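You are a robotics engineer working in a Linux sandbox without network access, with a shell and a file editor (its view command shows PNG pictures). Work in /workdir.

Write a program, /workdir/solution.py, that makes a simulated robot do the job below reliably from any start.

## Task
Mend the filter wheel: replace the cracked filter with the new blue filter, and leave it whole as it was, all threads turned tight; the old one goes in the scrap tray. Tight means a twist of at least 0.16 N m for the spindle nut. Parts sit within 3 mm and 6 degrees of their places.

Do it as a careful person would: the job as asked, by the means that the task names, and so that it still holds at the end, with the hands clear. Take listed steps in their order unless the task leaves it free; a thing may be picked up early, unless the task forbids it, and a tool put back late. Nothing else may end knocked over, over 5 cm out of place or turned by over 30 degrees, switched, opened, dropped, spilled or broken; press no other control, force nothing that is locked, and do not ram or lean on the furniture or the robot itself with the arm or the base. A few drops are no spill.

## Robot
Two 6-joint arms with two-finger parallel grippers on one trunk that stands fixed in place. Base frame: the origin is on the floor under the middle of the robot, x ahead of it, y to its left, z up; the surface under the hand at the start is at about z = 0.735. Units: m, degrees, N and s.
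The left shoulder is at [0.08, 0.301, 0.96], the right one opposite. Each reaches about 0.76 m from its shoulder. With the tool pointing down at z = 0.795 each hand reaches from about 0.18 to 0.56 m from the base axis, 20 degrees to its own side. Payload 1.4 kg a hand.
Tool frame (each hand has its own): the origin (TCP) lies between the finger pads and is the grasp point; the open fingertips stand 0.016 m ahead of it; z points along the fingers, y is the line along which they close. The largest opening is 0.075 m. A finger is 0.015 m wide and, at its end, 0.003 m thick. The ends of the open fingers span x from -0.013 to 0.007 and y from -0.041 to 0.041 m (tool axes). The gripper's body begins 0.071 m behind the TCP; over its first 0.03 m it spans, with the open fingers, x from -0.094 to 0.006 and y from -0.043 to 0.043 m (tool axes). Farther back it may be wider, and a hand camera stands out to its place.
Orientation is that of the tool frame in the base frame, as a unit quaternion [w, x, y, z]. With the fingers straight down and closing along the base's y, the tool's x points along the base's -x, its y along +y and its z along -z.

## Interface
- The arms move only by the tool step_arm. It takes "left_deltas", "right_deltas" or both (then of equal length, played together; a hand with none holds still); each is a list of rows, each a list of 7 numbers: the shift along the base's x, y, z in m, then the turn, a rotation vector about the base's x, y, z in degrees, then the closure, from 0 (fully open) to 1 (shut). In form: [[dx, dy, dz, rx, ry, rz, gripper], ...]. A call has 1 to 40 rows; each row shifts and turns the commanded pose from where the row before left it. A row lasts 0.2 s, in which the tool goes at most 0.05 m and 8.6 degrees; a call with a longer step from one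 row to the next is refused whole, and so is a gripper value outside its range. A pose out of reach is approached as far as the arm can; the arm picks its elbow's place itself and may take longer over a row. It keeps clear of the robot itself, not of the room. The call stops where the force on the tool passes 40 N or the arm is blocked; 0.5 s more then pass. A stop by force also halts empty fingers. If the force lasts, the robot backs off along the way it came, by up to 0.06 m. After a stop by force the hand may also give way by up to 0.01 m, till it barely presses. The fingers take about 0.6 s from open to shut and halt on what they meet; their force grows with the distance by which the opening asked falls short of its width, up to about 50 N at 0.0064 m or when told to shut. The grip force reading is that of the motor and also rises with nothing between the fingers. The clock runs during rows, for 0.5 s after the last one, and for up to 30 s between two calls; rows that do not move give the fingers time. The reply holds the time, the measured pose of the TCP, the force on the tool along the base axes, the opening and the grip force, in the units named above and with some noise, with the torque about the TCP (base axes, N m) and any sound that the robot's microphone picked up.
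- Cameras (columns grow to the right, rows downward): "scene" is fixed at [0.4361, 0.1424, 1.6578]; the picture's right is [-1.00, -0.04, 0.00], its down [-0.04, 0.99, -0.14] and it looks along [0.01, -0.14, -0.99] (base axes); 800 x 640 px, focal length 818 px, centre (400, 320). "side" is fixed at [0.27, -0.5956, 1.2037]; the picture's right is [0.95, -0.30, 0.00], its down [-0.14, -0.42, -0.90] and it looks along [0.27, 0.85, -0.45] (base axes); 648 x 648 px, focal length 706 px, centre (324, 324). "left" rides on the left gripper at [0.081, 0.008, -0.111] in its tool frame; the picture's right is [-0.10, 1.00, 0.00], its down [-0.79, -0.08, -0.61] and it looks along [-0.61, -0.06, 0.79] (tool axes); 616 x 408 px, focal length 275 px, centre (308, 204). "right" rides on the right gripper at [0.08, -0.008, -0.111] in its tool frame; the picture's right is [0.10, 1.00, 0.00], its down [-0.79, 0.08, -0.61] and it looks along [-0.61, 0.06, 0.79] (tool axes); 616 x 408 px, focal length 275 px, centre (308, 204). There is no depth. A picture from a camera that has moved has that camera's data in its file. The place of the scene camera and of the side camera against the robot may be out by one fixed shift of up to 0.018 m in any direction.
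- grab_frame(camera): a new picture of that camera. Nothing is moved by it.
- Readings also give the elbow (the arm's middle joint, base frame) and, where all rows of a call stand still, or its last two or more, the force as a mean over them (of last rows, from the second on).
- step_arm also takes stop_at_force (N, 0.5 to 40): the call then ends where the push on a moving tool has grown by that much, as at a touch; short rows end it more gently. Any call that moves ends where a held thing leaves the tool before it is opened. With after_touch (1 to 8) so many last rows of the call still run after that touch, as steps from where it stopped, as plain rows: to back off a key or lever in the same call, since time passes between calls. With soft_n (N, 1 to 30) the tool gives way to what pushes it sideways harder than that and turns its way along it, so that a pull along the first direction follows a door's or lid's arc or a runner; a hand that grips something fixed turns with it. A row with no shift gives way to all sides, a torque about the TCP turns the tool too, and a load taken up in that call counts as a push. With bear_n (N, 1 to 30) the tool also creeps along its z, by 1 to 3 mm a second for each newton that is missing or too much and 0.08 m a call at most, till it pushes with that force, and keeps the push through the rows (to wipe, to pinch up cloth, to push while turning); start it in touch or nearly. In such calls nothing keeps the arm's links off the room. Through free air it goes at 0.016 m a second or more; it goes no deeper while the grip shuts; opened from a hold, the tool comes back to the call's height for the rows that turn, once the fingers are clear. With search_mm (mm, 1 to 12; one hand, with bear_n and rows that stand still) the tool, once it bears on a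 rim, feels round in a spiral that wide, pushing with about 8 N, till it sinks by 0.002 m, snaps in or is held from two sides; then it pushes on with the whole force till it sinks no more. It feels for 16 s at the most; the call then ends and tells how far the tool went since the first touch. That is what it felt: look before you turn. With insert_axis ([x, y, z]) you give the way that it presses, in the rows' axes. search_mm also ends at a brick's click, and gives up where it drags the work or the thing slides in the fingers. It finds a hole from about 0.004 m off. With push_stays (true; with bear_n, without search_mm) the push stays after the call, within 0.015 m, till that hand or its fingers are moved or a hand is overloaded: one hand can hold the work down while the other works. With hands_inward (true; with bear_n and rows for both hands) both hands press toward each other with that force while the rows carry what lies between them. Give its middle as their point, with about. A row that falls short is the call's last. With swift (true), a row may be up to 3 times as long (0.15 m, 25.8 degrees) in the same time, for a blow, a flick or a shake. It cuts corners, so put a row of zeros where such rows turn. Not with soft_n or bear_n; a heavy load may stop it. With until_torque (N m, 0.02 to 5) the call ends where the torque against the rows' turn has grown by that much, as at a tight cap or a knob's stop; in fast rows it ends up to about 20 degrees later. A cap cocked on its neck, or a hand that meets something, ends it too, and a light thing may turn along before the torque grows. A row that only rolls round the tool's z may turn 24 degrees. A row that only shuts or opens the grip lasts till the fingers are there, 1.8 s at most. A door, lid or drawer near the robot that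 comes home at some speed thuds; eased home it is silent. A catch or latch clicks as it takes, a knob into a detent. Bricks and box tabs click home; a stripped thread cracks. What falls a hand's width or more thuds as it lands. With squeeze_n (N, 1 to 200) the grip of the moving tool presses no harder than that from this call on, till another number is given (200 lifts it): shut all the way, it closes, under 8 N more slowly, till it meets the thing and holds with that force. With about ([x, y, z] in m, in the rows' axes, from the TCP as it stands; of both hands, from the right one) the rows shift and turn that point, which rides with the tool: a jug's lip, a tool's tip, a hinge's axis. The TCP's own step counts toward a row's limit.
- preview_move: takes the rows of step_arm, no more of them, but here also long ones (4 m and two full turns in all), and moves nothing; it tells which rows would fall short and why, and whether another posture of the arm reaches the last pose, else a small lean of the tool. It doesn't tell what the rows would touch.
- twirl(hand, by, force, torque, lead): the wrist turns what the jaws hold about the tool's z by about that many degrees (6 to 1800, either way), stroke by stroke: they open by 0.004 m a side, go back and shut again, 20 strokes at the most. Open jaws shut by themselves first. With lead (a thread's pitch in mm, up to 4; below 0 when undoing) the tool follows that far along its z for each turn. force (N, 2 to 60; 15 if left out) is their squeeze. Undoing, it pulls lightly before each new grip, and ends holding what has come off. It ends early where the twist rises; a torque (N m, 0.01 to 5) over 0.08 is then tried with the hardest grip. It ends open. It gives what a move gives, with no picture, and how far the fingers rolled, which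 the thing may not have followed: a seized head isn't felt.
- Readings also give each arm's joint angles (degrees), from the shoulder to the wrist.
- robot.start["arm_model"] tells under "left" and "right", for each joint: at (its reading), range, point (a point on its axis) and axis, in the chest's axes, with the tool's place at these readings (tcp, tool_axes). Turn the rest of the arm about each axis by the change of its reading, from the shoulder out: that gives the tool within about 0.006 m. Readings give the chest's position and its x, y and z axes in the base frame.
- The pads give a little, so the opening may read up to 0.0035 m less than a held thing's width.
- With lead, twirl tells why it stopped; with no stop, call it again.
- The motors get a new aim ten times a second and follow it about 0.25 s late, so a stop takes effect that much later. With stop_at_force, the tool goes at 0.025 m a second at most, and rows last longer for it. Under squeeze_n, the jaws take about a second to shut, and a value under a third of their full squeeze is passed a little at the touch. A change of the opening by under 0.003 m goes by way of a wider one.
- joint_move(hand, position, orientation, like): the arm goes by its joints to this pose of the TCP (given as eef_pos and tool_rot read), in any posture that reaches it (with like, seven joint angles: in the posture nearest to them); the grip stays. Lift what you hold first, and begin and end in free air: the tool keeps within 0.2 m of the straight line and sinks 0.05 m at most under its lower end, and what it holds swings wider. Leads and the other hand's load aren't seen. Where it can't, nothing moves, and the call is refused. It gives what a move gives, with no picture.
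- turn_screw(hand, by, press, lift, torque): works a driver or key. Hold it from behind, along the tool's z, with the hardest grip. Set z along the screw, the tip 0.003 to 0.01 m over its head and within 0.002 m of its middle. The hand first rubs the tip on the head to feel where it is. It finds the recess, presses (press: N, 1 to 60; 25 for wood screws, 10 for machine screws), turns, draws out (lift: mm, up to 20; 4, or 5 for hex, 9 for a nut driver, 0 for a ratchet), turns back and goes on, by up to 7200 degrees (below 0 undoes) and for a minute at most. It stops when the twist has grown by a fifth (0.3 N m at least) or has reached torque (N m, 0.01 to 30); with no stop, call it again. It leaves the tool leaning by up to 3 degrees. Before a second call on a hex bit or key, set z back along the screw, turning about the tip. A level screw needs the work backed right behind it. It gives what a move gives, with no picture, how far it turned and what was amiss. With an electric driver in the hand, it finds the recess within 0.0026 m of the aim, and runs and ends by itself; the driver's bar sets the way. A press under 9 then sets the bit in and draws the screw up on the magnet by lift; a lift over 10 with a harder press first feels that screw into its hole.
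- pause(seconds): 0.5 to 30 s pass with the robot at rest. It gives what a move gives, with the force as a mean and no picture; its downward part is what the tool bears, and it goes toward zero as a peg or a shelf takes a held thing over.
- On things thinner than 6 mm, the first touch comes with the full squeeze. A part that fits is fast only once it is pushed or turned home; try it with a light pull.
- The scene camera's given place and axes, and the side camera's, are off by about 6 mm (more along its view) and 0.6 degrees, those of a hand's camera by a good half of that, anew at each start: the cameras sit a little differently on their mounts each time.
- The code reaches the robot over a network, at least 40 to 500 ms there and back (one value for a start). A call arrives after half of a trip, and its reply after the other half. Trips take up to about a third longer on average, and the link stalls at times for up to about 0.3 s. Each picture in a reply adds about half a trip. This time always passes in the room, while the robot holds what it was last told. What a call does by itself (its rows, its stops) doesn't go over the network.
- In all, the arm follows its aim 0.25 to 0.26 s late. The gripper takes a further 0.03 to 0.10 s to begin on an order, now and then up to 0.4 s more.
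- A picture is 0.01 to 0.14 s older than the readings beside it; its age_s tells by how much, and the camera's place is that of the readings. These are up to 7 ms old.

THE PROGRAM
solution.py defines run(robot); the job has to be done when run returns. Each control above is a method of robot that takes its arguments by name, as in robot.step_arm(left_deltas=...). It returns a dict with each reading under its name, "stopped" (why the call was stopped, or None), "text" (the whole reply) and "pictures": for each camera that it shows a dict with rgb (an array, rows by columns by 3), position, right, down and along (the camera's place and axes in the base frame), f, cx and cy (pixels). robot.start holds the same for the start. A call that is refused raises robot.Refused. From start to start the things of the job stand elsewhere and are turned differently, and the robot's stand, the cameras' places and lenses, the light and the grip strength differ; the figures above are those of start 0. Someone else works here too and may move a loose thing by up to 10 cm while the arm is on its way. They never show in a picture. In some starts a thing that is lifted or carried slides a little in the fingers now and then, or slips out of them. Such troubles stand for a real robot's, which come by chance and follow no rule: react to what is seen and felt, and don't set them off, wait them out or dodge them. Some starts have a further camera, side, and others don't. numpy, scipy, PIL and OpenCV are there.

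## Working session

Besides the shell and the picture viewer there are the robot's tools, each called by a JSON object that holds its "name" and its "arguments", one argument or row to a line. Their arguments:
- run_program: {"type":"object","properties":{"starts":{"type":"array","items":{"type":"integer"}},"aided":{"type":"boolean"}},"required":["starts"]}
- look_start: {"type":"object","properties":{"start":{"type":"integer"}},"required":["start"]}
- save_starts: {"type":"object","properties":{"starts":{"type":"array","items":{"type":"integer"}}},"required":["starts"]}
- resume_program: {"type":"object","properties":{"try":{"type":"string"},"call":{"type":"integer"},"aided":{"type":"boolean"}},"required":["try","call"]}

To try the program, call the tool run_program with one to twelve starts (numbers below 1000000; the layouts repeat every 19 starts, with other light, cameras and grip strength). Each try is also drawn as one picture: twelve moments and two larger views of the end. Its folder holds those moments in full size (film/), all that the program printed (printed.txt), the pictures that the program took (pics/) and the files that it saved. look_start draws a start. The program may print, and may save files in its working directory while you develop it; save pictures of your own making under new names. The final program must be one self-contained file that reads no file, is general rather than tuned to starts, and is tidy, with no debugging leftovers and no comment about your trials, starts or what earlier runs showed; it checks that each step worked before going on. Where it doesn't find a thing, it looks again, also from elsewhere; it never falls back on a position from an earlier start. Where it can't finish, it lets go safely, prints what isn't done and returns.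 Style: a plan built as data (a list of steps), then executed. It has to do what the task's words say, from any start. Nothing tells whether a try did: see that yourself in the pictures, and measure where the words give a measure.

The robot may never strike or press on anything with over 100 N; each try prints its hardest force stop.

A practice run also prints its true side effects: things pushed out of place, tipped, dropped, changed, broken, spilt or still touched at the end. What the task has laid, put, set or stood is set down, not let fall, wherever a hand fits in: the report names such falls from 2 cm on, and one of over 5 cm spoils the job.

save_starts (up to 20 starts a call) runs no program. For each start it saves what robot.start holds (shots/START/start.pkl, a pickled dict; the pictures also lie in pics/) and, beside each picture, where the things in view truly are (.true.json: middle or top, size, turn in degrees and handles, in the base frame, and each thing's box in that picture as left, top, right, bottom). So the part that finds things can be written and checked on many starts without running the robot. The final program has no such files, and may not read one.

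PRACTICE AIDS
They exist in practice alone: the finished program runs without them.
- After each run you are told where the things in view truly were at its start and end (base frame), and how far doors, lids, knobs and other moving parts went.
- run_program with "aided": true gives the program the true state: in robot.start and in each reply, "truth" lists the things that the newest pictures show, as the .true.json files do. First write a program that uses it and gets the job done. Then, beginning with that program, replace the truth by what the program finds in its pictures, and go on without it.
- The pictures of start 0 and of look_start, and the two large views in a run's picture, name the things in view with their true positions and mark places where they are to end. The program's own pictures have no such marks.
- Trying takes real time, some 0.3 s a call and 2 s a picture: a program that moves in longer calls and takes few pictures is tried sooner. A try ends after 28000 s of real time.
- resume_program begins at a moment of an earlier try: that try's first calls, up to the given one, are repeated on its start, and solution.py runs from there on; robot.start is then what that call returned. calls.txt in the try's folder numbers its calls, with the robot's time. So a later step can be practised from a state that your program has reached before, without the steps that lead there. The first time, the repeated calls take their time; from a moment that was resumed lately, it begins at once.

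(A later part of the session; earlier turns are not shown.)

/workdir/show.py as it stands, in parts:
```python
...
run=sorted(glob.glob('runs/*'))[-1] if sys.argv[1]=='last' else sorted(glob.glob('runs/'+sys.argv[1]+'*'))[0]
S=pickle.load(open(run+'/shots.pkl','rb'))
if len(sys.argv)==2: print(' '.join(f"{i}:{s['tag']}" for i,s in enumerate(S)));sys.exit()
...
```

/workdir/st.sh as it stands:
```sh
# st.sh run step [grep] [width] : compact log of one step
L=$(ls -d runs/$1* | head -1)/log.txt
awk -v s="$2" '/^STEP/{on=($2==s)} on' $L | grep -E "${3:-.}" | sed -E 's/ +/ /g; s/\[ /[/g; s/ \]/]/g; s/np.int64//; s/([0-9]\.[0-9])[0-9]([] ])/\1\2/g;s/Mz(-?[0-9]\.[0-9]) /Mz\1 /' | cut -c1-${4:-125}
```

```bash
cd /workdir && ls -la *.pkl; ls runs/*/shots.pkl | sed 's/runs\///;s/\/shots.pkl//' | tr '\n' ' '; echo; sh st.sh 051_start325 2 "." 160 | grep -v "feel\|belief\|locate_seated" | sed -n 1,48p
```

```text
-rw-r--r-- 1 agent agent 2874 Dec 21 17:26 fing.pkl
004_start0 005_start12 005_start15 005_start5 005_start7 006_start0 007_start0 008_start0 009_start0 010_start0 011_start0 013_start0 014_start0 015_start0 016_start0 017_start5 018_start0 018_start10 018_start16 018_start17 018_start5 018_start9 021_start3 021_start6 022_start5 023_start5 024_start5 025_start14 025_start4 025_start8 027_start100 028_start100 029_start102 029_start98 030_start100 031_start100 032_start1 032_start10 032_start119 032_start24 032_start43 032_start5 032_start62 032_start81 033_start0 033_start15 033_start18 033_start24 033_start3 033_start7 034_start2 034_start62 034_start7 036_start2 037_start2 037_start4 037_start7 039_start202 040_start201 041_start201 042_start201 042_start202 042_start3 042_start8 043_start220 043_start239 044_start239 045_start218 046_start239 048_start258 050_start258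 051_start325 
STEP 2 set aside spindle nut call 194 real 468s
 195 t389 l travel n4 cmd[-48.5 68.1 -25.2] got[-50.6 66.2 -23.4] at[-50.9 66.5 122.1] y44 l10 F[6. -1. -0.5] Mz0.0 w24.6
PRINT DROP spindle nut at [449.3 243.7 100.4] rel [-51.5 66.3 100.4]
 197 t393 l travel n5 cmd[0. 0. 0.] got[-21.7 25.5 -9.6] at[-72.6 92.0 112.5] y44 l10 F[1. -0.3 -0.1] Mz-0.0 w0.1
PRINT set aside spindle nut: the spindle nut slipped out of the fingers
 198 t395 l jaws n1 cmd[0. 0. 0.] got[0. -0.1 0.] at[-72.6 91.9 112.5] y44 l10 F[0. 0.4 0.3] Mz0.0 w34.4
 199 t398 l rise n10 cmd[-0.5 0.0 47.7] got[0.0 0.1 46.3] at[-72.5 92.1 158.9] y44 l10 F[0.1 -0.9 -1.1] Mz0.0 w34.4
 200 t401 l travel n10 cmd[-157.3 160.2 84.5] got[-158.3 149.9 86.4] at[-230.8 242.0 245.3] y0 l0 F[-1.4 -0.9 -2.1] Mz0.0 w34.4
 201 look#42 scene pictures
 near share0.9 n222 d[-0.1 -0.0 0.2] turn[-0.0 0.0 -0.0]
 202 t404 l jaws n1 cmd[0. 0. 0.] got[-0.1 -0.7 -0.4] at[-230.9 241.2 244.8] y0 l0 F[-0.2 -0.1 -0.5] Mz0.0 w74.8
 203 t407 l travel n11 cmd[144.3 -145.3 -175.2] got[142.3 -135.6 -174.3] at[-88.6 105.6 70.5] y25 l12 F[-3.5 0.5 1.] Mz-0.0 w74.8
 204 look#43 left examine
 205 t409 l jaws n1 cmd[0. 0. 0.] got[0. 0. 0.] at[-88.6 105.6 70.5] y25 l12 F[-1.5 0.6 1.3] Mz-0.0 w74.8
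 206 t412 l travel n9 cmd[2.5 -19.8 -1.7] got[1.4 -18.6 -3.2] at[-87.2 86.9 67.2] y-34 l12 F[-4.7 0.9 0.5] Mz0.0 w74.8
 207 look#44 left examine
 identify spindle nut at[396.9 274.4 735.] span0.02: 2 [5.1 1.3 1.5] heading0 merit0.6 14.3s
 208 t422 l jaws n1 cmd[0. 0. 0.] got[-0.2 0.0 -0.4] at[-87.4 87.0 66.8] y-34 l12 F[0.7 0.3 0.5] Mz0.0 w42.2
 209 t426 l travel n12 cmd[-22.5 3.8 10.0] got[-17.1 7.8 6.8] at[-104.5 94.9 73.6] y40 l48 F[3.2 -2.2 -2.1] Mz0.0 w39.6
 210 look#45 left aim
 spindle nut share0.6 n70 tries5 d[0.1 -0.3 0.8] turn[-0.4 -0.0 -0.0]
 211 t428 l close_in n4 cmd[1.1 -1.2 -24.9] got[1.0 -2.4 -24.1] at[-103.5 92.5 49.5] y40 l48 F[-0.2 0.5 0.8] Mz-0.0 w39.6
 212 look#46 left aim
 spindle nut share0.7 n79 tries2 d[-0.6 -1.5 0.1] turn[-0.1 -0.2 -0.]
 213 t431 l close_in n2 cmd[-0.5 -0.1 -12.4] got[-0.3 0.3 -11.8] at[-103.8 92.8 37.7] y40 l48 F[-1.5 0.6 0.9] Mz0.0 w39.6
 214 look#47 left aim
 215 t434 l close_in n3 cmd[-0.3 -0.2 -11.2] got[0.1 -0.2 -10.9] at[-103.7 92.6 26.7] y40 l48 F[0.1 0.1 2.2] Mz-0.0 w39.6
 216 look#48 left aim
 spindle nut NOT FOUND [0.5, 0.49, 0.49, 0.5, 0.49, 0.49, 0.34, 0.4]
 217 look#49 left aim
 spindle nut NOT FOUND [0.49, 0.49, 0.48, 0.49, 0.48, 0.48, 0.34, 0.4]
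PRINT rescue ends spindle nut True [401.5 274.1 2.7] None [([0.415, 0.274, 0.744], 180)]
PRINT set aside spindle nut: the spindle nut is not where it was
 218 t437 l jaws n1 cmd[0. 0. 0.] got[-0.7 0.3 -1.0] at[-104.4 92.9 25.6] y40 l48 F[1.1 -0.4 -1.] Mz0.0 w47.4
 219 t441 l rise n15 cmd[-0.2 0.1 71.1] got[0.8 -0.9 69.1] at[-103.5 91.9 94.8] y40 l48 F[0.1 0.6 -1.8] Mz0.0 w47.4
 220 t444 l travel n10 cmd[-124.8 163.8 144.3] got[-128.4 150.7 151.0] at[-232.0 242.6 245.8] y0 l0 F[-2.3 -1.6 -1.4] Mz0.0 w47.4
 221 look#50 scene pictures
 near share0.9 n222 d[-0.0 -0. 0.0] turn[-0. 0.0 0.]
 222 t447 l jaws n1 cmd[0. 0. 0.] got[0.8 0.2 -0.0] at[-231.2 242.8 245.8] y0 l0 F[-2.4 -2.6 -0.8] Mz0.0 w74.7
 223 t450 l travel n11 cmd[144.7 -146.9 -176.1] got[142.7 -138.8 -176.8] at[-88.5 104.0 68.9] y25 l12 F[-4.8 0.8 1.1] Mz-0.0 w74.7
 224 look#51 left examine
 225 t452 l jaws n1 cmd[0. 0. 0.] got[0.4 -0.5 -0.5] at[-88.1 103.5 68.4] y26 l12 F[-0.4 1.2 0.8] Mz-0.0 w74.7
 226 t455 l travel n9 cmd[2.1 -17.4 0.3] got[-0.1 -14.6 0.6] at[-88.2 88.8 69.0] y-34 l12 F[2.9 -0.8 0.1] Mz0.0 w74.7
 227 look#52 left examine
 identify spindle nut at[397.0 274.5 735.] span0.02: 2 [4.1 0.5 2.5] heading-0 merit0.6 21.5s
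 228 t466 l jaws n1 cmd[0. 0. 0.] got[-0.1 -0.6 -0.6] at[-88.4 88.2 68.3] y-34 l12 F[0.5 0. -0.3] Mz-0.0 w39.5
 229 t469 l travel n12 cmd[-22.4 1.9 9.7] got[-15.9 5.6 5.6] at[-104.4 93.9 73.9] y40 l48 F[-1. 1. -0.2] Mz-0.0 w39.5
 230 look#53 left aim
```

```bash
cd /workdir && python3 - <<'EOF'
import cv2,numpy as np
ims=[]
for s in (322,324,327,330):
    im=cv2.imread(f'runs/051_start{s}/film.png');t=im[400:600,995:1245];t=cv2.resize(t,None,fx=2.6,fy=2.6,interpolation=cv2.INTER_CUBIC);cv2.putText(t,str(s),(4,20),0,.7,(0,255,255),2);ims.append(t)
cv2.imwrite('v/a.png',np.vstack([np.hstack(ims[:2]),np.hstack(ims[2:])]))
EOF
```

```text
(no output)
```

View /workdir/v/a.png

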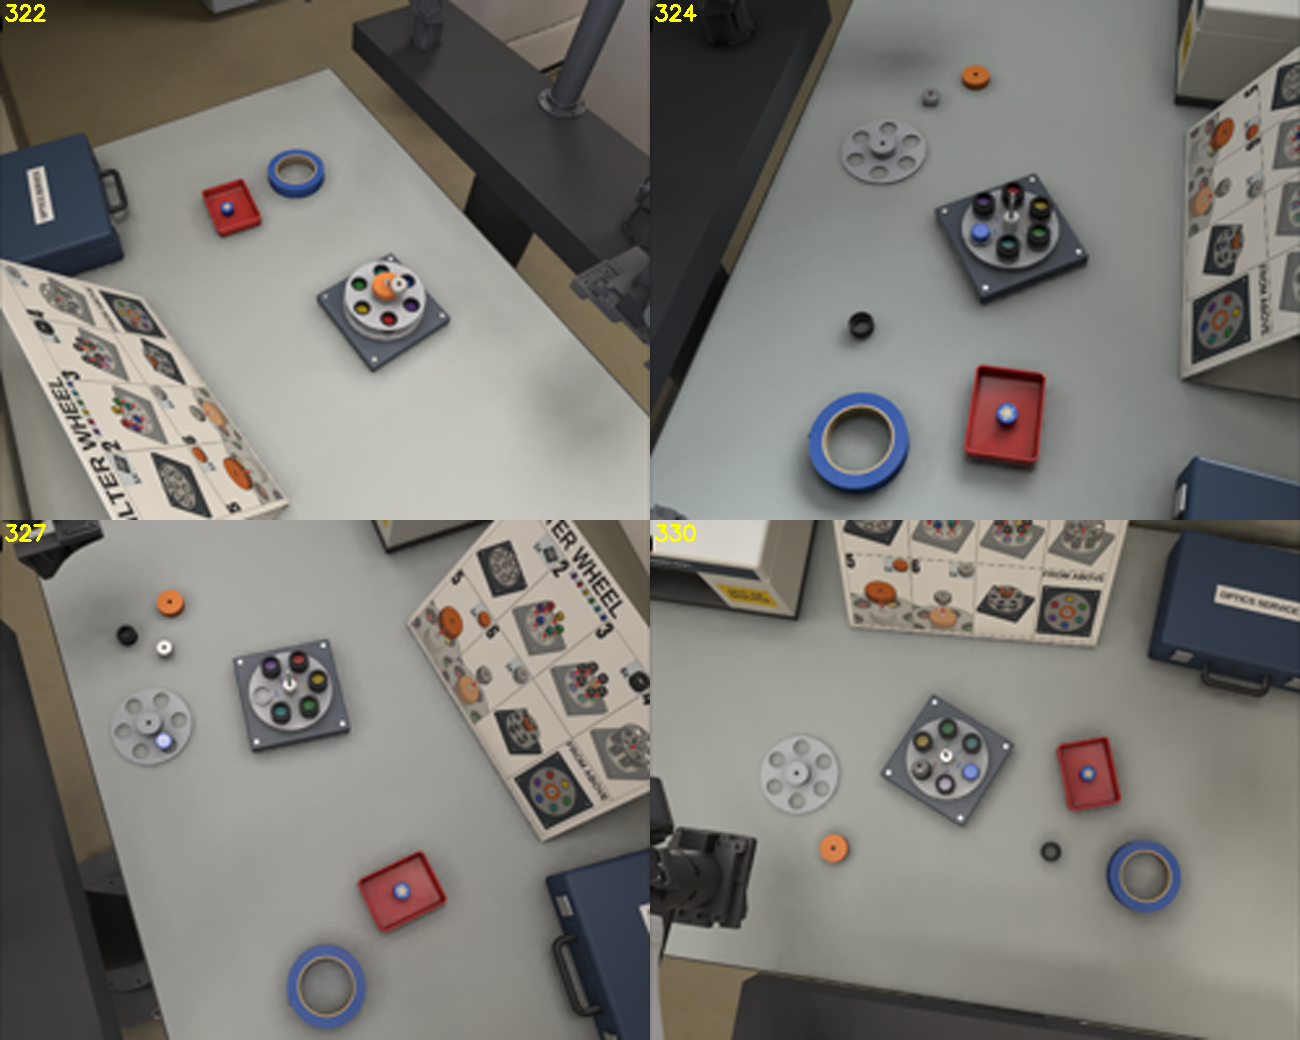

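```bash
cd /workdir && ls && wc -l src/*.py && cat build.sh && ls runs | tail -15
```

```text
__pycache__
ba.py
build.sh
crop.py
e.py
e1.py
e2.py
e3.py
e4.py
e5.py
e6.py
e7.py
e8.py
ed.py
ends.py
f1.py
f2.py
f3.py
f4.py
f5.py
f6.py
f7.py
fails.py
fing.pkl
fing.py
fit1.py
fit2.py
gcol.py
handfit.py
kin.py
lg.sh
lib.py
mg.py
mont.py
nb.py
o1.txt
off.py
old
ortho.py
p1.py
p2.py
pics
pm.py
runs
shots
show.py
slides.py
solution.py
src
st.sh
start0
t.py
t10.py
t11.py
t12.py
t13.py
t14.out
t14.py
t15.py
t16.py
t17.py
t18.py
t19.py
t2.py
t20.py
t21.py
t22.py
t23.py
t24.py
t25.py
t26.py
t27.py
t28.py
t29.py
t3.py
t30.py
t31.py
t32.py
t33.py
t34.py
t35.py
t36.py
t37.py
t38.py
t4.py
t40.py
t41.py
t42.py
t43.py
t44.py
t45.py
t5.py
t6.py
t7.py
t8.py
t9.py
tab.py
trk.py
v
x_break.py
x_cock.py
x_drag.py
x_drop.py
x_drop2.py
x_far.py
x_lay.py
x_osc.py
x_rake.py
z.py
   108 src/a_geom.py
   357 src/b_vision.py
    92 src/c_kin.py
    65 src/d_shapes.py
   124 src/dev.py
   225 src/e_things.py
    13 src/exp.py
   152 src/f_arm.py
   256 src/g_scene.py
   736 src/h_job.py
  2128 total
# sh build.sh final | sh build.sh [RESUME python expr] [UNTIL] [extra file]
cat src/[a-z]_*.py > solution.py
if [ "$1" != final ]; then cat src/dev.py >> solution.py; echo "RESUME=${1:-None};UNTIL=${2:-None}" >> solution.py; [ -n "$3" ] && cat $3 >> solution.py; fi
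python3 -m py_compile solution.py
049_start332
049_start334
050_start258
051_start258
051_start310
051_start320
051_start321
051_start322
051_start323
051_start324
051_start325
051_start326
051_start327
051_start330
051_start332
```

```bash
cd /workdir && cat src/g_scene.py
```

```text
# ---------------------------------------------------------------- what is where

# How far a fit may stray from its guess: three turns (degrees), three shifts (m).
ANY_WAY = (4, 4, 4, 20 * MM, 20 * MM, 20 * MM)
EXPECTED = (0.4, 0.4, 0.4, 3 * MM, 3 * MM, 1.5 * MM)
ON_TABLE = (0.5, 0.5, 5, 10 * MM, 10 * MM, 1 * MM)
FALLEN = (3, 3, 8, 6 * MM, 6 * MM, 3 * MM)
ON_AXIS = (0.7, 0.7, 2, 0.4 * MM, 0.4 * MM, 2 * MM)
JUST_SEEN = (0.5, 0.5, 2, 2 * MM, 2 * MM, 1.5 * MM)
JUST_GRIPPED = (0.3, 0.4, 2, 1.5 * MM, 1.5 * MM, 1 * MM)
STEADY = (0.2, 0.2, 0.5, 0.4 * MM, 0.4 * MM, 0.3 * MM)
SLID = (0.3, 3, 2, 3 * MM, 0.7 * MM, 3 * MM)

CLUTTER_HEIGHT = 0.045
CLASH, TOLERABLE = 100, 250


class Scene:
    """The things and the bare table, kept up to date from pictures. The module is the landmark
    by which every camera is set right."""

    def __init__(self):
        self.things = make_things()
        self.module, self.tray = self.things["module"], self.things["scrap tray"]
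        self.bare, self.viewed = np.zeros((2, len(BENCH)), bool)
        self.slot = None

    def seat_of(self, part):
        spot = SLOTS[self.slot] if part.seat < self.things["wheel cover"].seat else (0, 0)
        return Berth(self.module, shift(*np.multiply((*spot, part.seat), MM)), keyed=True)

    def assume_whole(self, slot):
        self.slot, self.module.body = slot, open_module(slot)
        for part in self.things.values():
            if part.grip and part.name != "new filter":
                part.put_at(self.seat_of(part).place, self.module)
        nut = self.things["spindle nut"]
        nut.put_at(raised(nut.place, -THREAD), self.module)

    def others(self, thing):
        return [other for other in self.things.values() if other is not thing and not other.lost]

    def screens(self, thing):
        """What may hide a thing's edges."""
        return [(other.body, other.place) for other in self.others(thing)]

    def sight_module(self, view, aligned):
        """Fit the module. Where the camera is known well, its fixed parts alone count."""
        module, screens = self.module, self.screens(self.module)
        expected = aligned and not module.lost
        if expected and (fit := find_near(view, module.body, module.place, EXPECTED, screens)):
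            return fit
        shut = self.slot is None or self.things["wheel cover"].base is module
        module.shape = SHUT_MODULE if shut else module.body
        fit = search(view, module, ANY_WAY, () if shut else screens)
        if fit is None:
            return None
        afar = expected and apart(fit.place, module.place) > 0.015
        if module.lost or afar and abs(fit.place[2, 3] - TABLE) < 0.007 and tilt_of(fit.place) < 1.5:
            module.put_at(levelled(fit.place, TABLE))
        elif expected:
            fixed = None if afar else find_near(view, module.body, fit.place, ANY_WAY, screens)
            return fixed or (fit if fit.share > 0.8 else None)
        return fit

    def observe(self, camera):
        """A new picture. If the module shows in it, it sets the camera right (`view.sure`)."""
        view, fit = camera.look(), None
        if self.module.lost or camera.faces(view, self.module.place):
            fit = self.sight_module(view, camera.aligned)
        if fit:
            camera.align(view, fit, self.module.place)
        view.sure = fit is not None
        return view

    def map_table(self, view):
        self.bare |= view.coverage(view.table, BENCH, 2 * MM) > 0.9
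        self.viewed |= view.shows(view.project(BENCH))

    def locate(self, view, thing):
        """Bring a thing's place up to date; tells whether the picture shows it."""
        if not thing.lost:
            return (self.locate_seated if thing.base is self.module else self.locate_loose)(view, thing)
        return bool(thing.grip and thing.at) and self.locate_seated(view, thing) or self.locate_loose(view, thing)

    def keep_sight(self, view, part):
        """As `locate`, for a part that the same camera saw a moment ago from close by."""
        if part.base is not self.module:
            fit = max((track(view, part.shape, part.place, JUST_SEEN, self.screens(part), (4, 3, 2, 2),
                             raised(part.place, height * MM)) for height in (0, -2.5, 2.5)), key=lambda fit: fit.share)
            if fit.share > 0.55:
                self.settle(part, fit.place)
                return True
        return self.locate(view, part)

    def locate_seated(self, view, part):
        guesses, seat = [part.place], self.seat_of(part).place
        if part.lost:
            upright = pose(levelled(part.place, 0)[:3, :3], seat[:3, 3])
            guesses = [raised(upright, height * MM) for height in (0, -4, 4, part.lead_in)]
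        fits = [(track(view, part.shape, guess, ON_AXIS, self.screens(part)), guess) for guess in guesses]
        fit, guess = max(fits, key=lambda pair: pair[0].share)
        clear = fit.share > (0.65 if part.lost else 0.5)
        likely = fit.share > 0.3 and looks_like(view, part, fit.place)
        shows = clear and likely and view.sure if part.lost else clear or likely
        if shows and clear:
            turned, high = fit.place if part.wide else guess, fit.place if view.sure else guess
            part.put_at(pose(turned[:3, :3], (*guess[:2, 3], high[2, 3])), self.module)
        return shows

    def locate_loose(self, view, thing):
        def unclaimed(fit):
            if thing.fallen and apart(fit.place, thing.place) < 0.015:
                return True
            return all(apart(fit.place, other.place) > 0.8 * other.radius * MM for other in self.others(thing)
                       if not isinstance(other.base, Arm) and self.tray not in (thing, other, thing.base)
                       or other is self.module)

        if thing is self.tray and not thing.lost and norm(view.eye - thing.place[:3, 3]) < 0.25:
            view = view.cut_out(thing.mask(view))
        fit = search(view, thing, ON_TABLE, self.screens(thing), unclaimed)
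        if fit:
            place, ray = fit.place, fit.place[:3, 3] - view.eye
            if thing is self.tray or norm(ray) > 0.25 and not thing.fallen:
                place = pose(at=ray * (TABLE - place[2, 3]) / ray[2]) @ place
            self.settle(thing, place)
        return fit is not None

    def settle(self, thing, place):
        binned = thing.grip and not self.tray.lost and in_tray(self.tray.place, place)
        leaning = thing.wide and tilt_of(place) > 5
        thing.put_at(place if leaning else levelled(place, place[2, 3]), self.tray if binned else None)

    def ledges(self, part, spots):
        """The height of what is under each of these spots."""
        drums = self.obstacles(part)[0]
        under = norm(spots[:, None, :2] - drums[:, :2], axis=2) < drums[:, 2]
        on_plate = (abs(carry(inv(self.module.place), spots)[:, :2]) < 0.08).all(1)
        return np.maximum((under * drums[:, 3]).max(1), TABLE + 0.0205 * on_plate)

    def perch(self, part, spot):
        """The pose in which a part would come to rest over a spot: as low as what is under it allows."""
        if not part.wide:
            return shift(*spot[:2], self.ledges(part, spot[None])[0])
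        underside = np.vstack([rim(share * part.radius, 0, spacing=6)[0] for share in (0.4, 0.7, 1)])
        *slope, height = linprog(UP, -(underside + UP), -self.ledges(part, spot + underside), bounds=(None, None)).x
        normal = unit(UP - (*slope, 0))
        return pose(turn(unit(np.cross(UP, normal)) * np.degrees(np.arccos(normal[2]))), (*spot[:2], height))

    def could_rest(self, part, place):
        """Whether a part at this place is neither sunk into what is under it, nor afloat."""
        lowest = self.perch(part, place[:3, 3])[2, 3]
        highest = self.ledges(part, place[:3, 3] + rim(0.6 * part.radius, 0)[0]).max(initial=lowest)
        return lowest - 0.015 < place[2, 3] < highest + 0.015

    def is_new(self, spot, part):
        """Whether nothing was seen on a spot before, and no other thing has been put there."""
        return ((self.bare | ~self.viewed)[norm(BENCH - spot, axis=1) < 0.016].mean() > 0.4
                and all(norm(spot[:2] - other.place[:2, 3]) > other.radius * MM for other in self.others(part)))

    def identify(self, views, part, spot, span, least):
        """Tell a fallen part's posture and place from close pictures of a spot. Returns the merit of
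        the best fit; under `least`, the part is lost."""
        line, screens = np.arange(-span, span + MM, 0.02), self.screens(part)
        perches = np.array([self.perch(part, spot + (x, y, 0)) for x, y in product(line, line)])
        best, found = 0, None
        for posture, guess in (guess for view in views for guess in hunt(view, part, perches, 0.014, screens)):
            fits = [track(view, posture.shape, slide(view, posture.shape, guess, 7 * MM, screens)[1], FALLEN, screens)
                    for view in views]
            place, count = max(fits, key=lambda fit: fit.share).place, sum(fit.count for fit in fits)
            merit = count / (15 + sum(max(fit.count / max(fit.share, 0.01), 35) for fit in fits))
            if not part.lost and posture is part.posture and (not part.lying or angle_between(guess, part.place) < 45):
                merit += 0.08
            if merit > best and count > 60 and self.could_rest(part, place) and all(
                    tint_share(view, part, fit.place[None, :3, 3])[0] > 0.25 for view, fit in zip(views, fits)):
                best, found = merit, (posture, place, [fit.place for fit in fits])
        part.lost = best < least
        if not part.lost:
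            posture, place, places = found
            part.rest_in(posture)
            self.settle(part, place)
            if part.upright and part.right_way_up and not any(map(part.right_way_up, views, places)):
                part.rest_in(part.postures[-1])
        return best

    def room(self, ignoring=None):
        """For each cell of the table, the distance to the nearest thing or unseen place."""
        bare = np.pad(self.bare.reshape(GRID.shape[1:]).astype(np.uint8), 1)
        room = CELL * cv2.distanceTransform(bare, cv2.DIST_L2, 5)[1:-1, 1:-1].ravel() + 0.015
        for thing in self.others(ignoring):
            if not isinstance(thing.base, Arm):
                outer = (1.3 if thing.period == 180 else 1) * thing.radius * MM
                room = np.minimum(room, norm(BENCH[:, :2] - thing.place[:2, 3], axis=1) - outer)
        return room

    def obstacles(self, ignoring=None):
        """Drums (x, y, radius, top) of the known things, and of whatever else is on the table."""
        known, unknown = [], ~self.bare
        for thing in self.things.values():
            if thing.lost or isinstance(thing.base, Arm):
                continue
            unknown &= norm(BENCH[:, :2] - thing.place[:2, 3], axis=1) > 1.3 * thing.radius * MM + 0.025
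            if thing is not ignoring:
                solids = thing.body.solids
                tops = carry(thing.place, solids[:, [0, 1, 4]])
                known.append(np.c_[tops[:, :2], solids[:, 2], tops[:, 2]])
        rest = BENCH[unknown]
        return np.vstack(known), np.c_[rest[:, :2], np.full(len(rest), 0.003), rest[:, 2] + CLUTTER_HEIGHT]


def in_tray(tray, place):
    return (abs((inv(tray) @ place)[:2, 3]) < (0.05, 0.037)).all()


def gaps(points, drums, within=0.03):
    """How near the points come to each of the drums that are close at all."""
    points = points[points[:, 2] < drums[:, 3].max(initial=0) + within]
    if not len(points):
        return np.zeros(0)
    margin = drums[:, 2:3] + within
    drums = drums[((drums[:, :2] > points[:, :2].min(0) - margin)
                   & (drums[:, :2] < points[:, :2].max(0) + margin)).all(1)]
    level = norm(points[:, None, :2] - drums[:, :2], axis=2) - drums[:, 2]
    return np.maximum(level, points[:, None, 2] - drums[:, 3]).min(0)


def grasp(part, place, yaw, lean):
    """The tool pose that holds a part resting at `place`; one that lies is held across its axis."""
    if part.lying:
        yaw = yaw + wrap(heading(place[:3, 0]) - yaw, 180)
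    rot = tool_turn(yaw, lean)
    if not part.upright:
        return pose(rot, place[:3, 3] + UP * part.posture.waist * MM - rot @ PAD)
    ahead = np.clip((lean - 28) / 5, -4, 2.5)
    tips = turn(UP * yaw) @ (ahead * MM, 0, part.grip.tips * MM)
    return place @ spun(-heading(place[:3, 0])) @ pose(rot, tips - rot @ (FINGER[2] * (1, 0, 1)))


def trunk_gap(tool):
    return carry(tool, [WRIST, LENS])[:, 0].min() - 0.185


def awkwardness(arm, tool, part, obstacles, headroom):
    """What speaks against working at this pose: little reach left, and things close by."""
    slack = min(arm.slack(tool), arm.slack(raised(tool, headroom)) + 3)
    if slack < 0 or abs(yaw_of(tool)) > 90 + 10 * part.lying or trunk_gap(tool) < 0:
        return np.inf
    points = carry(tool, np.vstack([hand_points(gap * MM) for gap in (part.grip.opening, part.grip.width)]))
    known, unknown = (gaps(points, drums) for drums in obstacles)
    clash = max(5 - slack, -0.5 - known.min(initial=1) / MM)
    crowding = (np.clip(1 - np.sort(known)[:6] / 0.012, 0, 1) ** 2).sum()
    crowding += 4 * np.clip(1 - unknown.min(initial=1) / 0.012, 0, 1) + np.clip(1 - trunk_gap(tool) / 0.02, 0, 1)
    aside = abs(wrap(yaw_of(tool) - heading(tool[:3, 3] - ARM_FOOT[arm.side])))
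    return (CLASH + 40 * clash if clash > 0 else 0) + 2 * crowding + max(0, 14 - slack) / 4 + (aside / 70) ** 2
```

```bash
cd /workdir && sed -n 1,400p src/h_job.py
```

```text
# ---------------------------------------------------------------- handling

LEANS = (10, 13, 16, 19, 22, 25, 29, 33, 37, 41, 45, 48, 51)
STEEP_AT_SEAT, STEEPEST_AT_SEAT = 25, 33
YAWS = np.arange(-80, 81, 10)
HOVER, HEADROOM = 0.055, 0.04
LAY_BY, HANDOVER, TURNING_SPOT = (0.36, 0.36), (0.38, -0.02), (0.34, 0.28)
TURNING_LEANS = (-30, 48)
RAKING_GRIP, RAKING_LEAN, RAKING_REACH = 48, 68, 0.76
SWEEPS = (0.07, 0.095, 0.12, 0.135)
NEAR_LOOKOUTS = [("left", (0.27, 0.32, 0.98), 10, 0), ("left", (0.29, 0.08, 0.98), -45, 0)]
LOOKOUTS = [("left", (0.38, 0.08, 1.0), -35, 27), ("left", (0.33, 0.26, 1.0), -10, 24), *NEAR_LOOKOUTS,
            ("left", (0.46, 0.2, 1.0), -15, 30), ("left", (0.36, 0.44, 1.0), 15, 22),
            ("right", (0.4, -0.2, 0.98), 15, 27), ("right", (0.3, -0.2, 0.98), 15, 5),
            ("right", (0.33, -0.4, 0.98), -10, 10)]
NUDGES = ((0, 0), (0, 0), (1.3 * MM, 0.7), (-1.3 * MM, -0.7))
SEATED, OVER_RINGS = 2.9 * MM, 8 * MM
LIKELY, CERTAIN = 0.5, 0.6


def height_over(part, berth):
    return part.place[2, 3] - berth.place[2, 3]


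def sits(part, seat):
    """Whether a part is down on its seat; a cover that slopes has a tipped ring under it."""
    return (part.base is seat.base and height_over(part, seat) < SEATED
            and not (part.wide and tilt_of(part.place) > 0.9))


def reluctance(part):
    """The cost of leaving a part turned; one that is not round had best keep its heading."""
    return 3 if part.period else 0.5


class Handler:
    """Finding, picking and placing with either arm."""

    def __init__(self, robot):
        self.scene = Scene()
        self.arms = {side: Arm(robot, side) for side in ("left", "right")}
        self.cameras = [FixedCamera(robot, name) for name in ("scene", "side")
                        if name in robot.start["pictures"]]
        self.tried = []

    # ---- getting about

    def travel(self, arm, goal):
        """Up, across and down to a pose, no higher than it takes to pass over everything."""
        start, points = arm.place, hand_points(arm.opening)
        if arm.load:
            points = np.vstack([points, carry(arm.load.at.local, rim(arm.load.radius, 0, spacing=4)[0])])
        obstacles = self.scene.obstacles(arm.load) if not self.scene.module.lost else ()
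        count = 2 + int(max(apart(start, goal) / 0.015, angle_between(start, goal) / 10))
        low = min(start[2, 3], goal[2, 3])
        for height in np.arange(low, low + 0.2, 0.01):
            ends = [arm.within_reach(raised(end, height - end[2, 3])) if height > end[2, 3] + 0.002 else end
                    for end in (start, goal)]
            if all(gaps(carry(tool, points), drums).min(initial=1) > 0.012
                   for tool in between(*ends, count) for drums in obstacles):
                break
        if ends[0] is not start:
            arm.move(ends[0], 0.02)
            if arm.place[2, 3] < height - 0.008:
                raise Mishap(f"the {arm.side} hand does not get high enough to pass")
        arm.move(ends[1])
        if ends[1] is not goal:
            arm.move(goal, 0.015)

    def go_home(self, *arms):
        for arm in arms or self.arms.values():
            if norm(arm.place[:3, 3] - arm.home[:3, 3]) > 0.04:
                self.travel(arm, arm.home)

    def engage(self, side, study=True):
        """The arm of this side, ready for work, with the other one out of its way."""
        arm = self.arms[side]
        self.go_home(*(other for other in self.arms.values() if other is not arm))
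        for yaw in (0, 25, -25):
            if arm.mount is None:
                arm.move(arm.home @ spun(yaw))
                arm.find_camera()
        if arm.mount is None:
            raise Mishap(f"the {side} camera does not show the fingers clearly")
        if study and not arm.aligned and not self.scene.module.lost:
            self.study_module(arm)
        return arm

    def vantages(self, arm, spot, height, asides):
        """Poses from which the hand's camera looks down on a spot: one for each side that allows it."""
        points, drums = hand_points(FULL_OPENING), np.vstack(self.scene.obstacles())
        for aside in asides:
            yaw = heading(spot - ARM_FOOT[arm.side]) + aside
            for up, lean in product(height + np.arange(3) * 0.03, (*range(12, 46, 4), 6, 0)):
                lens = spot + turn(UP * yaw) @ ((0.03 - up) * np.tan(np.radians(lean + 21)), 0, up)
                tool = pose(tool_turn(yaw, lean), lens) @ shift(*-LENS)
                if (arm.slack(tool) > 8 and abs(yaw) < 90 and trunk_gap(tool) > 0
                        and gaps(carry(tool, points), drums).min(initial=1) > 0.015):
                    yield tool
                    break

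    def study_module(self, arm):
        """Look at the module from several sides, which calibrates the arm."""
        views = []
        for tool in self.vantages(arm, self.scene.module.place[:3, 3], 0.27, (0, 35, -35, 15, -15)):
            self.travel(arm, tool)
            view = self.scene.observe(arm)
            if view.sure:
                self.scene.map_table(view)
                views.append(view)
            if len(views) == 3:
                break
        if len(views) < 2:
            raise Mishap(f"the {arm.side} camera does not find the module")
        over = pose(tool_turn(0, 20), self.scene.module.place[:3, 3] + 0.1 * UP)
        for other in self.arms.values():
            other.calibration.borrow((arm.calibration.truth(over) - over)[:3, 3])
        return views

    def look_from(self, side, at, yaw, lean):
        arm = self.engage(side)
        arm.jaws(FULL_OPENING)
        self.travel(arm, pose(tool_turn(yaw, lean), at))
        return self.scene.observe(arm)

    def pictures(self):
        """Pictures of the table, from one place after another."""
        self.go_home()
        for camera in self.cameras:
            yield self.scene.observe(camera)
        for lookout in LOOKOUTS:
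            yield self.look_from(*lookout)

    def find(self, *things):
        """Look around until none of these things is lost."""
        for thing in things:
            if thing.fallen:
                self.rescue(thing)
        pictures = self.pictures()
        while missing := [thing for thing in things if thing.lost]:
            view = next(pictures, None)
            if view is None:
                missing[0].fallen = bool(missing[0].grip)
                raise Mishap(f"the {missing[0].name} is nowhere to be seen")
            if not self.scene.module.lost:
                self.scene.map_table(view)
                for thing in missing:
                    if thing.lost:
                        self.scene.locate(view, thing)

    def check(self, arm, thing, just_seen=False):
        """Look at a thing from where the hand is, and bring its place up to date."""
        locate = self.scene.keep_sight if just_seen else self.scene.locate
        for _ in range(2):
            if locate(self.scene.observe(arm), thing):
                return
        thing.lost = True
        raise Mishap(f"the {thing.name} is not where it was")

    # ---- choosing

    def spots(self, part, wish):
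        """Free places on the table that the left hand reaches with ease, the handiest first."""
        reach = norm(BENCH[:, :2] - ARM_FOOT["left"][:2], axis=1)
        spare = self.scene.room(part) - part.radius * MM
        cost = norm(BENCH[:, :2] - wish, axis=1) + 5 * np.maximum(0.05 - spare, 0)
        cost[(spare < 0.025) | (reach < 0.24) | (reach > 0.47) | (BENCH[:, 0] < 0.3)] = np.inf
        facing = np.eye(3) if part.lying else part.place[:3, :3]
        while np.isfinite(cost.min()):
            spot = BENCH[cost.argmin()]
            yield Berth(None, levelled(pose(facing, spot), TABLE))
            cost[norm(BENCH - spot, axis=1) < 0.04] = np.inf

    def choose(self, part, source, berth):
        """The cost and the (side, yaw, lean) of the best grip that takes a part from a place to a berth."""
        obstacles, best, least = self.scene.obstacles(part), None, np.inf
        ends = [(end.place, end.base is self.scene.module) for end in (source, berth)]
        seated = any(on_module for _, on_module in ends)
        needed = heading(berth.place[:3, 0]) - heading(source.place[:3, 0]) if part.wide else 0
        turning = reluctance(part) * (abs(wrap(YAWS - YAWS[:, None] - needed)) > 5)
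        for side, arm in self.arms.items():
            for lean in LEANS:
                basic = lean / 8 + 1.5 * (side == "right") + CLASH * (seated and lean > STEEP_AT_SEAT)
                if basic > least or seated and (lean > STEEPEST_AT_SEAT or side == "right"):
                    break
                take, give = ([awkwardness(arm, grasp(part, place, yaw, lean), part, obstacles,
                                           HEADROOM + on_module * part.lead_in * MM) for yaw in YAWS]
                              for place, on_module in ends)
                take += np.array([self.tried.count((part, side, yaw, lean)) for yaw in YAWS])
                cost = basic + np.add.outer(take, give) + turning
                if cost.min() < least:
                    least, best = cost.min(), (side, YAWS[cost.min(1).argmin()], lean)
        return least, best

    def best_turn(self, arm, part, berths):
        """Of these berths the one that suits the hand, turned only where the hand needs that."""
        obstacles, held, options = self.scene.obstacles(part), inv(part.at.local), []
        for berth in berths:
            step = part.period if part.period and berth.keyed else 10
            first = 0 if part.period else heading(part.place[:3, 0]) - heading(berth.place[:3, 0])
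            for more in np.arange(0, 360, step):
                option = Berth(berth.base, berth.local @ spun(first + more))
                cost = awkwardness(arm, option.place @ held, part, obstacles, 0.03)
                options.append((cost + reluctance(part) * (more > 0), option))
        cost, best = min(options, key=lambda pair: pair[0], default=(np.inf, None))
        if cost > TOLERABLE * (10 if best and best.base is None else 1):
            raise Mishap(f"the {part.name} cannot be put there as it is held")
        return best

    # ---- picking

    def aim(self, arm, part, yaw, lean, leeway, just_seen):
        """The pose that grips a part, by a new picture; it must not have moved by more than the leeway."""
        expected = part.place
        self.check(arm, part, just_seen)
        if apart(part.place, expected) > leeway or part.lying and angle_between(part.place, expected) > 15:
            raise Mishap(f"the {part.name} has moved")
        return grasp(part, part.place, yaw, lean)

    def close_in(self, arm, part, yaw, lean):
        """Bring the open fingers round a part, steering by the hand's camera."""
        arm.jaws(part.grip.opening * MM)
        yaw = yaw_of(grasp(part, part.place, yaw, lean))
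        self.travel(arm, arm.within_reach(raised(grasp(part, part.place, yaw, lean), HOVER)))
        for height, leeway in ((0.03, 0.025), (0.018, 0.009), (0.007, 0.006), (0, 0.005)):
            goal = self.aim(arm, part, yaw, lean, leeway, just_seen=height < 0.01)
            arm.move(raised(goal, height), 0.008 if height > 0.01 else 0.004)
        for enough, hopeless in ((1.3, 8), (1.7, 6.5), (2.2, 4), (3.2, 0)):
            goal = self.aim(arm, part, yaw, lean, 0.008, just_seen=True)
            error = norm(goal[:3, 3] - arm.place[:3, 3]) / MM
            if error < enough:
                return
            if error > hopeless:
                break
            arm.move(between(arm.place, goal, 3)[1], 0.004)
        raise Mishap(f"the fingers do not get round the {part.name}")

    def shut_on(self, arm, part, squeeze=None):
        arm.jaws(0, squeeze_n=squeeze or part.grip.squeeze)
        if abs(arm.opening / MM - part.grip.width) > 3:
            arm.jaws(part.grip.opening * MM)
            raise Mishap(f"the fingers did not close on the {part.name}")

    def take_hold(self, arm, part):
        """Note how the part sits in the shut fingers."""
        view = self.scene.observe(arm)
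        fit = track(view, part.shape, part.place, JUST_GRIPPED, self.scene.screens(part), yaw=yaw_of(arm.place))
        part.put_at(fit.place if fit.share > 0.4 else part.place, arm)
        arm.load = part

    def pick(self, part, side, yaw, lean):
        arm = self.engage(side)
        guided = part.lead_in * MM if part.base is self.scene.module else 0
        self.tried.append((part, side, yaw, lean))
        self.close_in(arm, part, yaw, lean)
        self.shut_on(arm, part)
        self.take_hold(arm, part)
        arm.follow([arm.place] + between(arm.place, raised(arm.place, guided + 0.02), 5 + int(guided / 0.004)))
        return arm

    def mind_grip(self, arm, part, view, may_have_slid=True):
        """Bring a held part's place in the fingers up to date; tells whether the picture shows it."""
        def merit(trial):
            moved = norm(trial.place[:3, 3] - part.place[:3, 3]) / SLID[3]
            return trial.share - 0.015 * (moved ** 2 + (angle_between(trial.place, part.place) / SLID[1]) ** 2)

        screens, yaw = self.scene.screens(part), yaw_of(arm.place)
        fit = track(view, part.shape, part.place, STEADY, screens, (3, 2, 2), yaw=yaw)
        if fit.share < 0.75 and may_have_slid:
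            starts = [arm.place @ pose(turn((0, pitch, 0))) @ part.at.local for pitch in (0, -6, 6, -12, 12)]
            spins = range(-15, 16, 3) if part.period else (0,)
            slid = max((track(view, part.shape, part.place, SLID, screens, (4, 3, 2, 2), place, yaw)
                        for start in starts for place in comb(view, part.shape, start, 8 * MM, spins, screens)[:1]),
                       key=merit, default=fit)
            fit = slid if merit(slid) > fit.share + 0.12 else fit
        if fit.share > 0.45:
            part.put_at(fit.place, arm)
        return fit.share > 0.45

    # ---- placing

    def over(self, part, berth, height):
        """The tool pose that has the held part this high over a berth."""
        return raised(berth.place, height) @ inv(part.at.local)

    def let_go(self, arm, part, berth):
        arm.load = None
        arm.jaws(part.grip.opening * MM)
        part.put_at(berth.place, berth.base)
        arm.rise(0.035, 0.007)

    def set_down(self, arm, part, berth):
        """Stand the held part on the table or in the tray; from a berth over the tray's floor it drops."""
        self.travel(arm, arm.within_reach(self.over(part, berth, 0.045), slack=2))
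        self.mind_grip(arm, part, self.scene.observe(arm))
        if berth.base is self.scene.tray:
            expected = berth.place
            self.check(arm, berth.base)
            if apart(berth.place, expected) > 0.02:
                raise Mishap("the scrap tray has moved")
            berth = Berth(berth.base, inv(berth.base.place) @ pose(expected[:3, :3], berth.place[:3, 3]))
        arm.move(self.over(part, berth, 0.028), 0.008)
        if berth.base is self.scene.tray and berth.local[2, 3] > 2 * TRAY_FLOOR:
            arm.move(self.over(part, berth, 0), 0.004)
            return self.let_go(arm, part, Berth(berth.base, shift(*berth.local[:2, 3], TRAY_FLOOR)))
        for _ in range(5):
            before = height_over(part, berth)
            if arm.feel(-0.02 - before, 2.3 * MM, 4.5 * MM if 4 * MM < before < 0.024 else 2.2 * MM):
                raise Mishap(f"the {part.name} met nothing to stand on")
            if height_over(part, berth) < 2 * MM or height_over(part, berth) > before - 1.5 * MM and before < 0.024:
                break
        if height_over(part, berth) > 0.012:
            self.scene.bare &= norm(BENCH - berth.place[:3, 3], axis=1) > 0.03
            raise Mishap(f"something is in the way under the {part.name}")
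        self.let_go(arm, part, berth)

    def line_up(self, arm, part, berth, level):
        """Steer the held part by the hand's camera to a level over its seat."""
        misses = 0
        for _ in range(7):
            view = self.scene.observe(arm)
            if not (self.mind_grip(arm, part, view) and view.sure):
                misses += 1
                if misses > 2:
                    raise Mishap(f"the {part.name} or its seat does not show as it should")
            goal = self.over(part, berth, level)
            above = arm.place[2, 3] - goal[2, 3]
            if apart(goal, arm.place) < 0.6 * MM and above < 2.5 * MM:
                return
            arm.move(raised(goal, above / 3 if above > 6 * MM else 0), 0.005)

    def square_up(self, arm, part, berth):
        """Turn the held part, where it is, the way that its seat is turned."""
        for _ in range(4):
            self.mind_grip(arm, part, self.scene.observe(arm))
            square = pose(berth.place[:3, :3], part.place[:3, 3])
            if angle_between(square, part.place) < 0.5:
                return
            arm.move(square @ inv(part.at.local))

    def sink(self, arm, part, berth):
        """Lower the held part, jiggling it where it catches; tells whether it reached its seat.
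        A jiggle would tip the rings under the cover, so that is squared up just over them instead."""
        level = OVER_RINGS if part.wide else -5 * MM
        for _ in range(5):
            if (arm.feel(level - height_over(part, berth), stride=2.3 * MM)
                    or height_over(part, berth) < max(level, 0) + 1.8 * MM
                    or not arm.jiggle(levelled(part.place, TABLE))):
                break
        if part.wide and height_over(part, berth) < 2 * OVER_RINGS:
            self.square_up(arm, part, berth)
            arm.feel(-5 * MM - height_over(part, berth), stride=2.3 * MM)
        shows = self.mind_grip(arm, part, self.scene.observe(arm), may_have_slid=False)
        return shows and height_over(part, berth) < SEATED

    def insert(self, arm, part, berth):
        """Lower the held part into or onto its seat in the module; later tries aim a little off."""
        level = (part.lead_in + 3.5) * MM
        self.travel(arm, self.over(part, berth, level + 0.025))
        outward = turn(UP * (yaw_of(arm.place) - heading(berth.place[:3, 0])))[:, 0]
        for distance, angle in NUDGES:
            trial = Berth(berth.base, berth.local @ pose(turn(UP * angle), outward * distance))
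            self.line_up(arm, part, trial, level)
            if self.sink(arm, part, trial):
                return self.let_go(arm, part, berth)
            arm.move(raised(arm.place, level + 0.015 - height_over(part, berth)), 0.004)
        raise Mishap(f"the {part.name} does not go onto its seat")

    def transfer(self, part, berths, choice):
        arm = part.base if isinstance(part.base, Arm) else self.pick(part, *choice)
        berth = self.best_turn(arm, part, berths)
        (self.insert if berth.base is self.scene.module else self.set_down)(arm, part, berth)
        self.check(arm, part)

    def routes(self, part, berths):
        """Ways to these berths as (cost, first berth, grip): with one grip, then by way of a spot
        where the part is set down and gripped anew."""
        for berth in berths:
            cost, grip = self.choose(part, part.at, berth)
            yield cost, berth, grip
        for spot in islice(self.spots(part, HANDOVER), 5):
            cost, grip = self.choose(part, part.at, spot)
            if cost < TOLERABLE:
                yield cost + 20 + min(self.choose(part, spot, berth)[0] for berth in berths), spot, grip

    def bring(self, part, berths):
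        """Take a part to one of these berths: by the first route that is clear, else by the least tight.
        An arm's reach is known only once it is calibrated, so the choice is then made anew."""
        if not berths:
            raise Mishap(f"there is no room for the {part.name}")
        if isinstance(part.base, Arm):
            return self.transfer(part, berths, None)
        for _ in range(5):
            least, stop, grip = TOLERABLE, None, None
            for route in self.routes(part, berths):
                least, stop, grip = min((least, stop, grip), route, key=lambda option: option[0])
                if least < CLASH:
                    break
```

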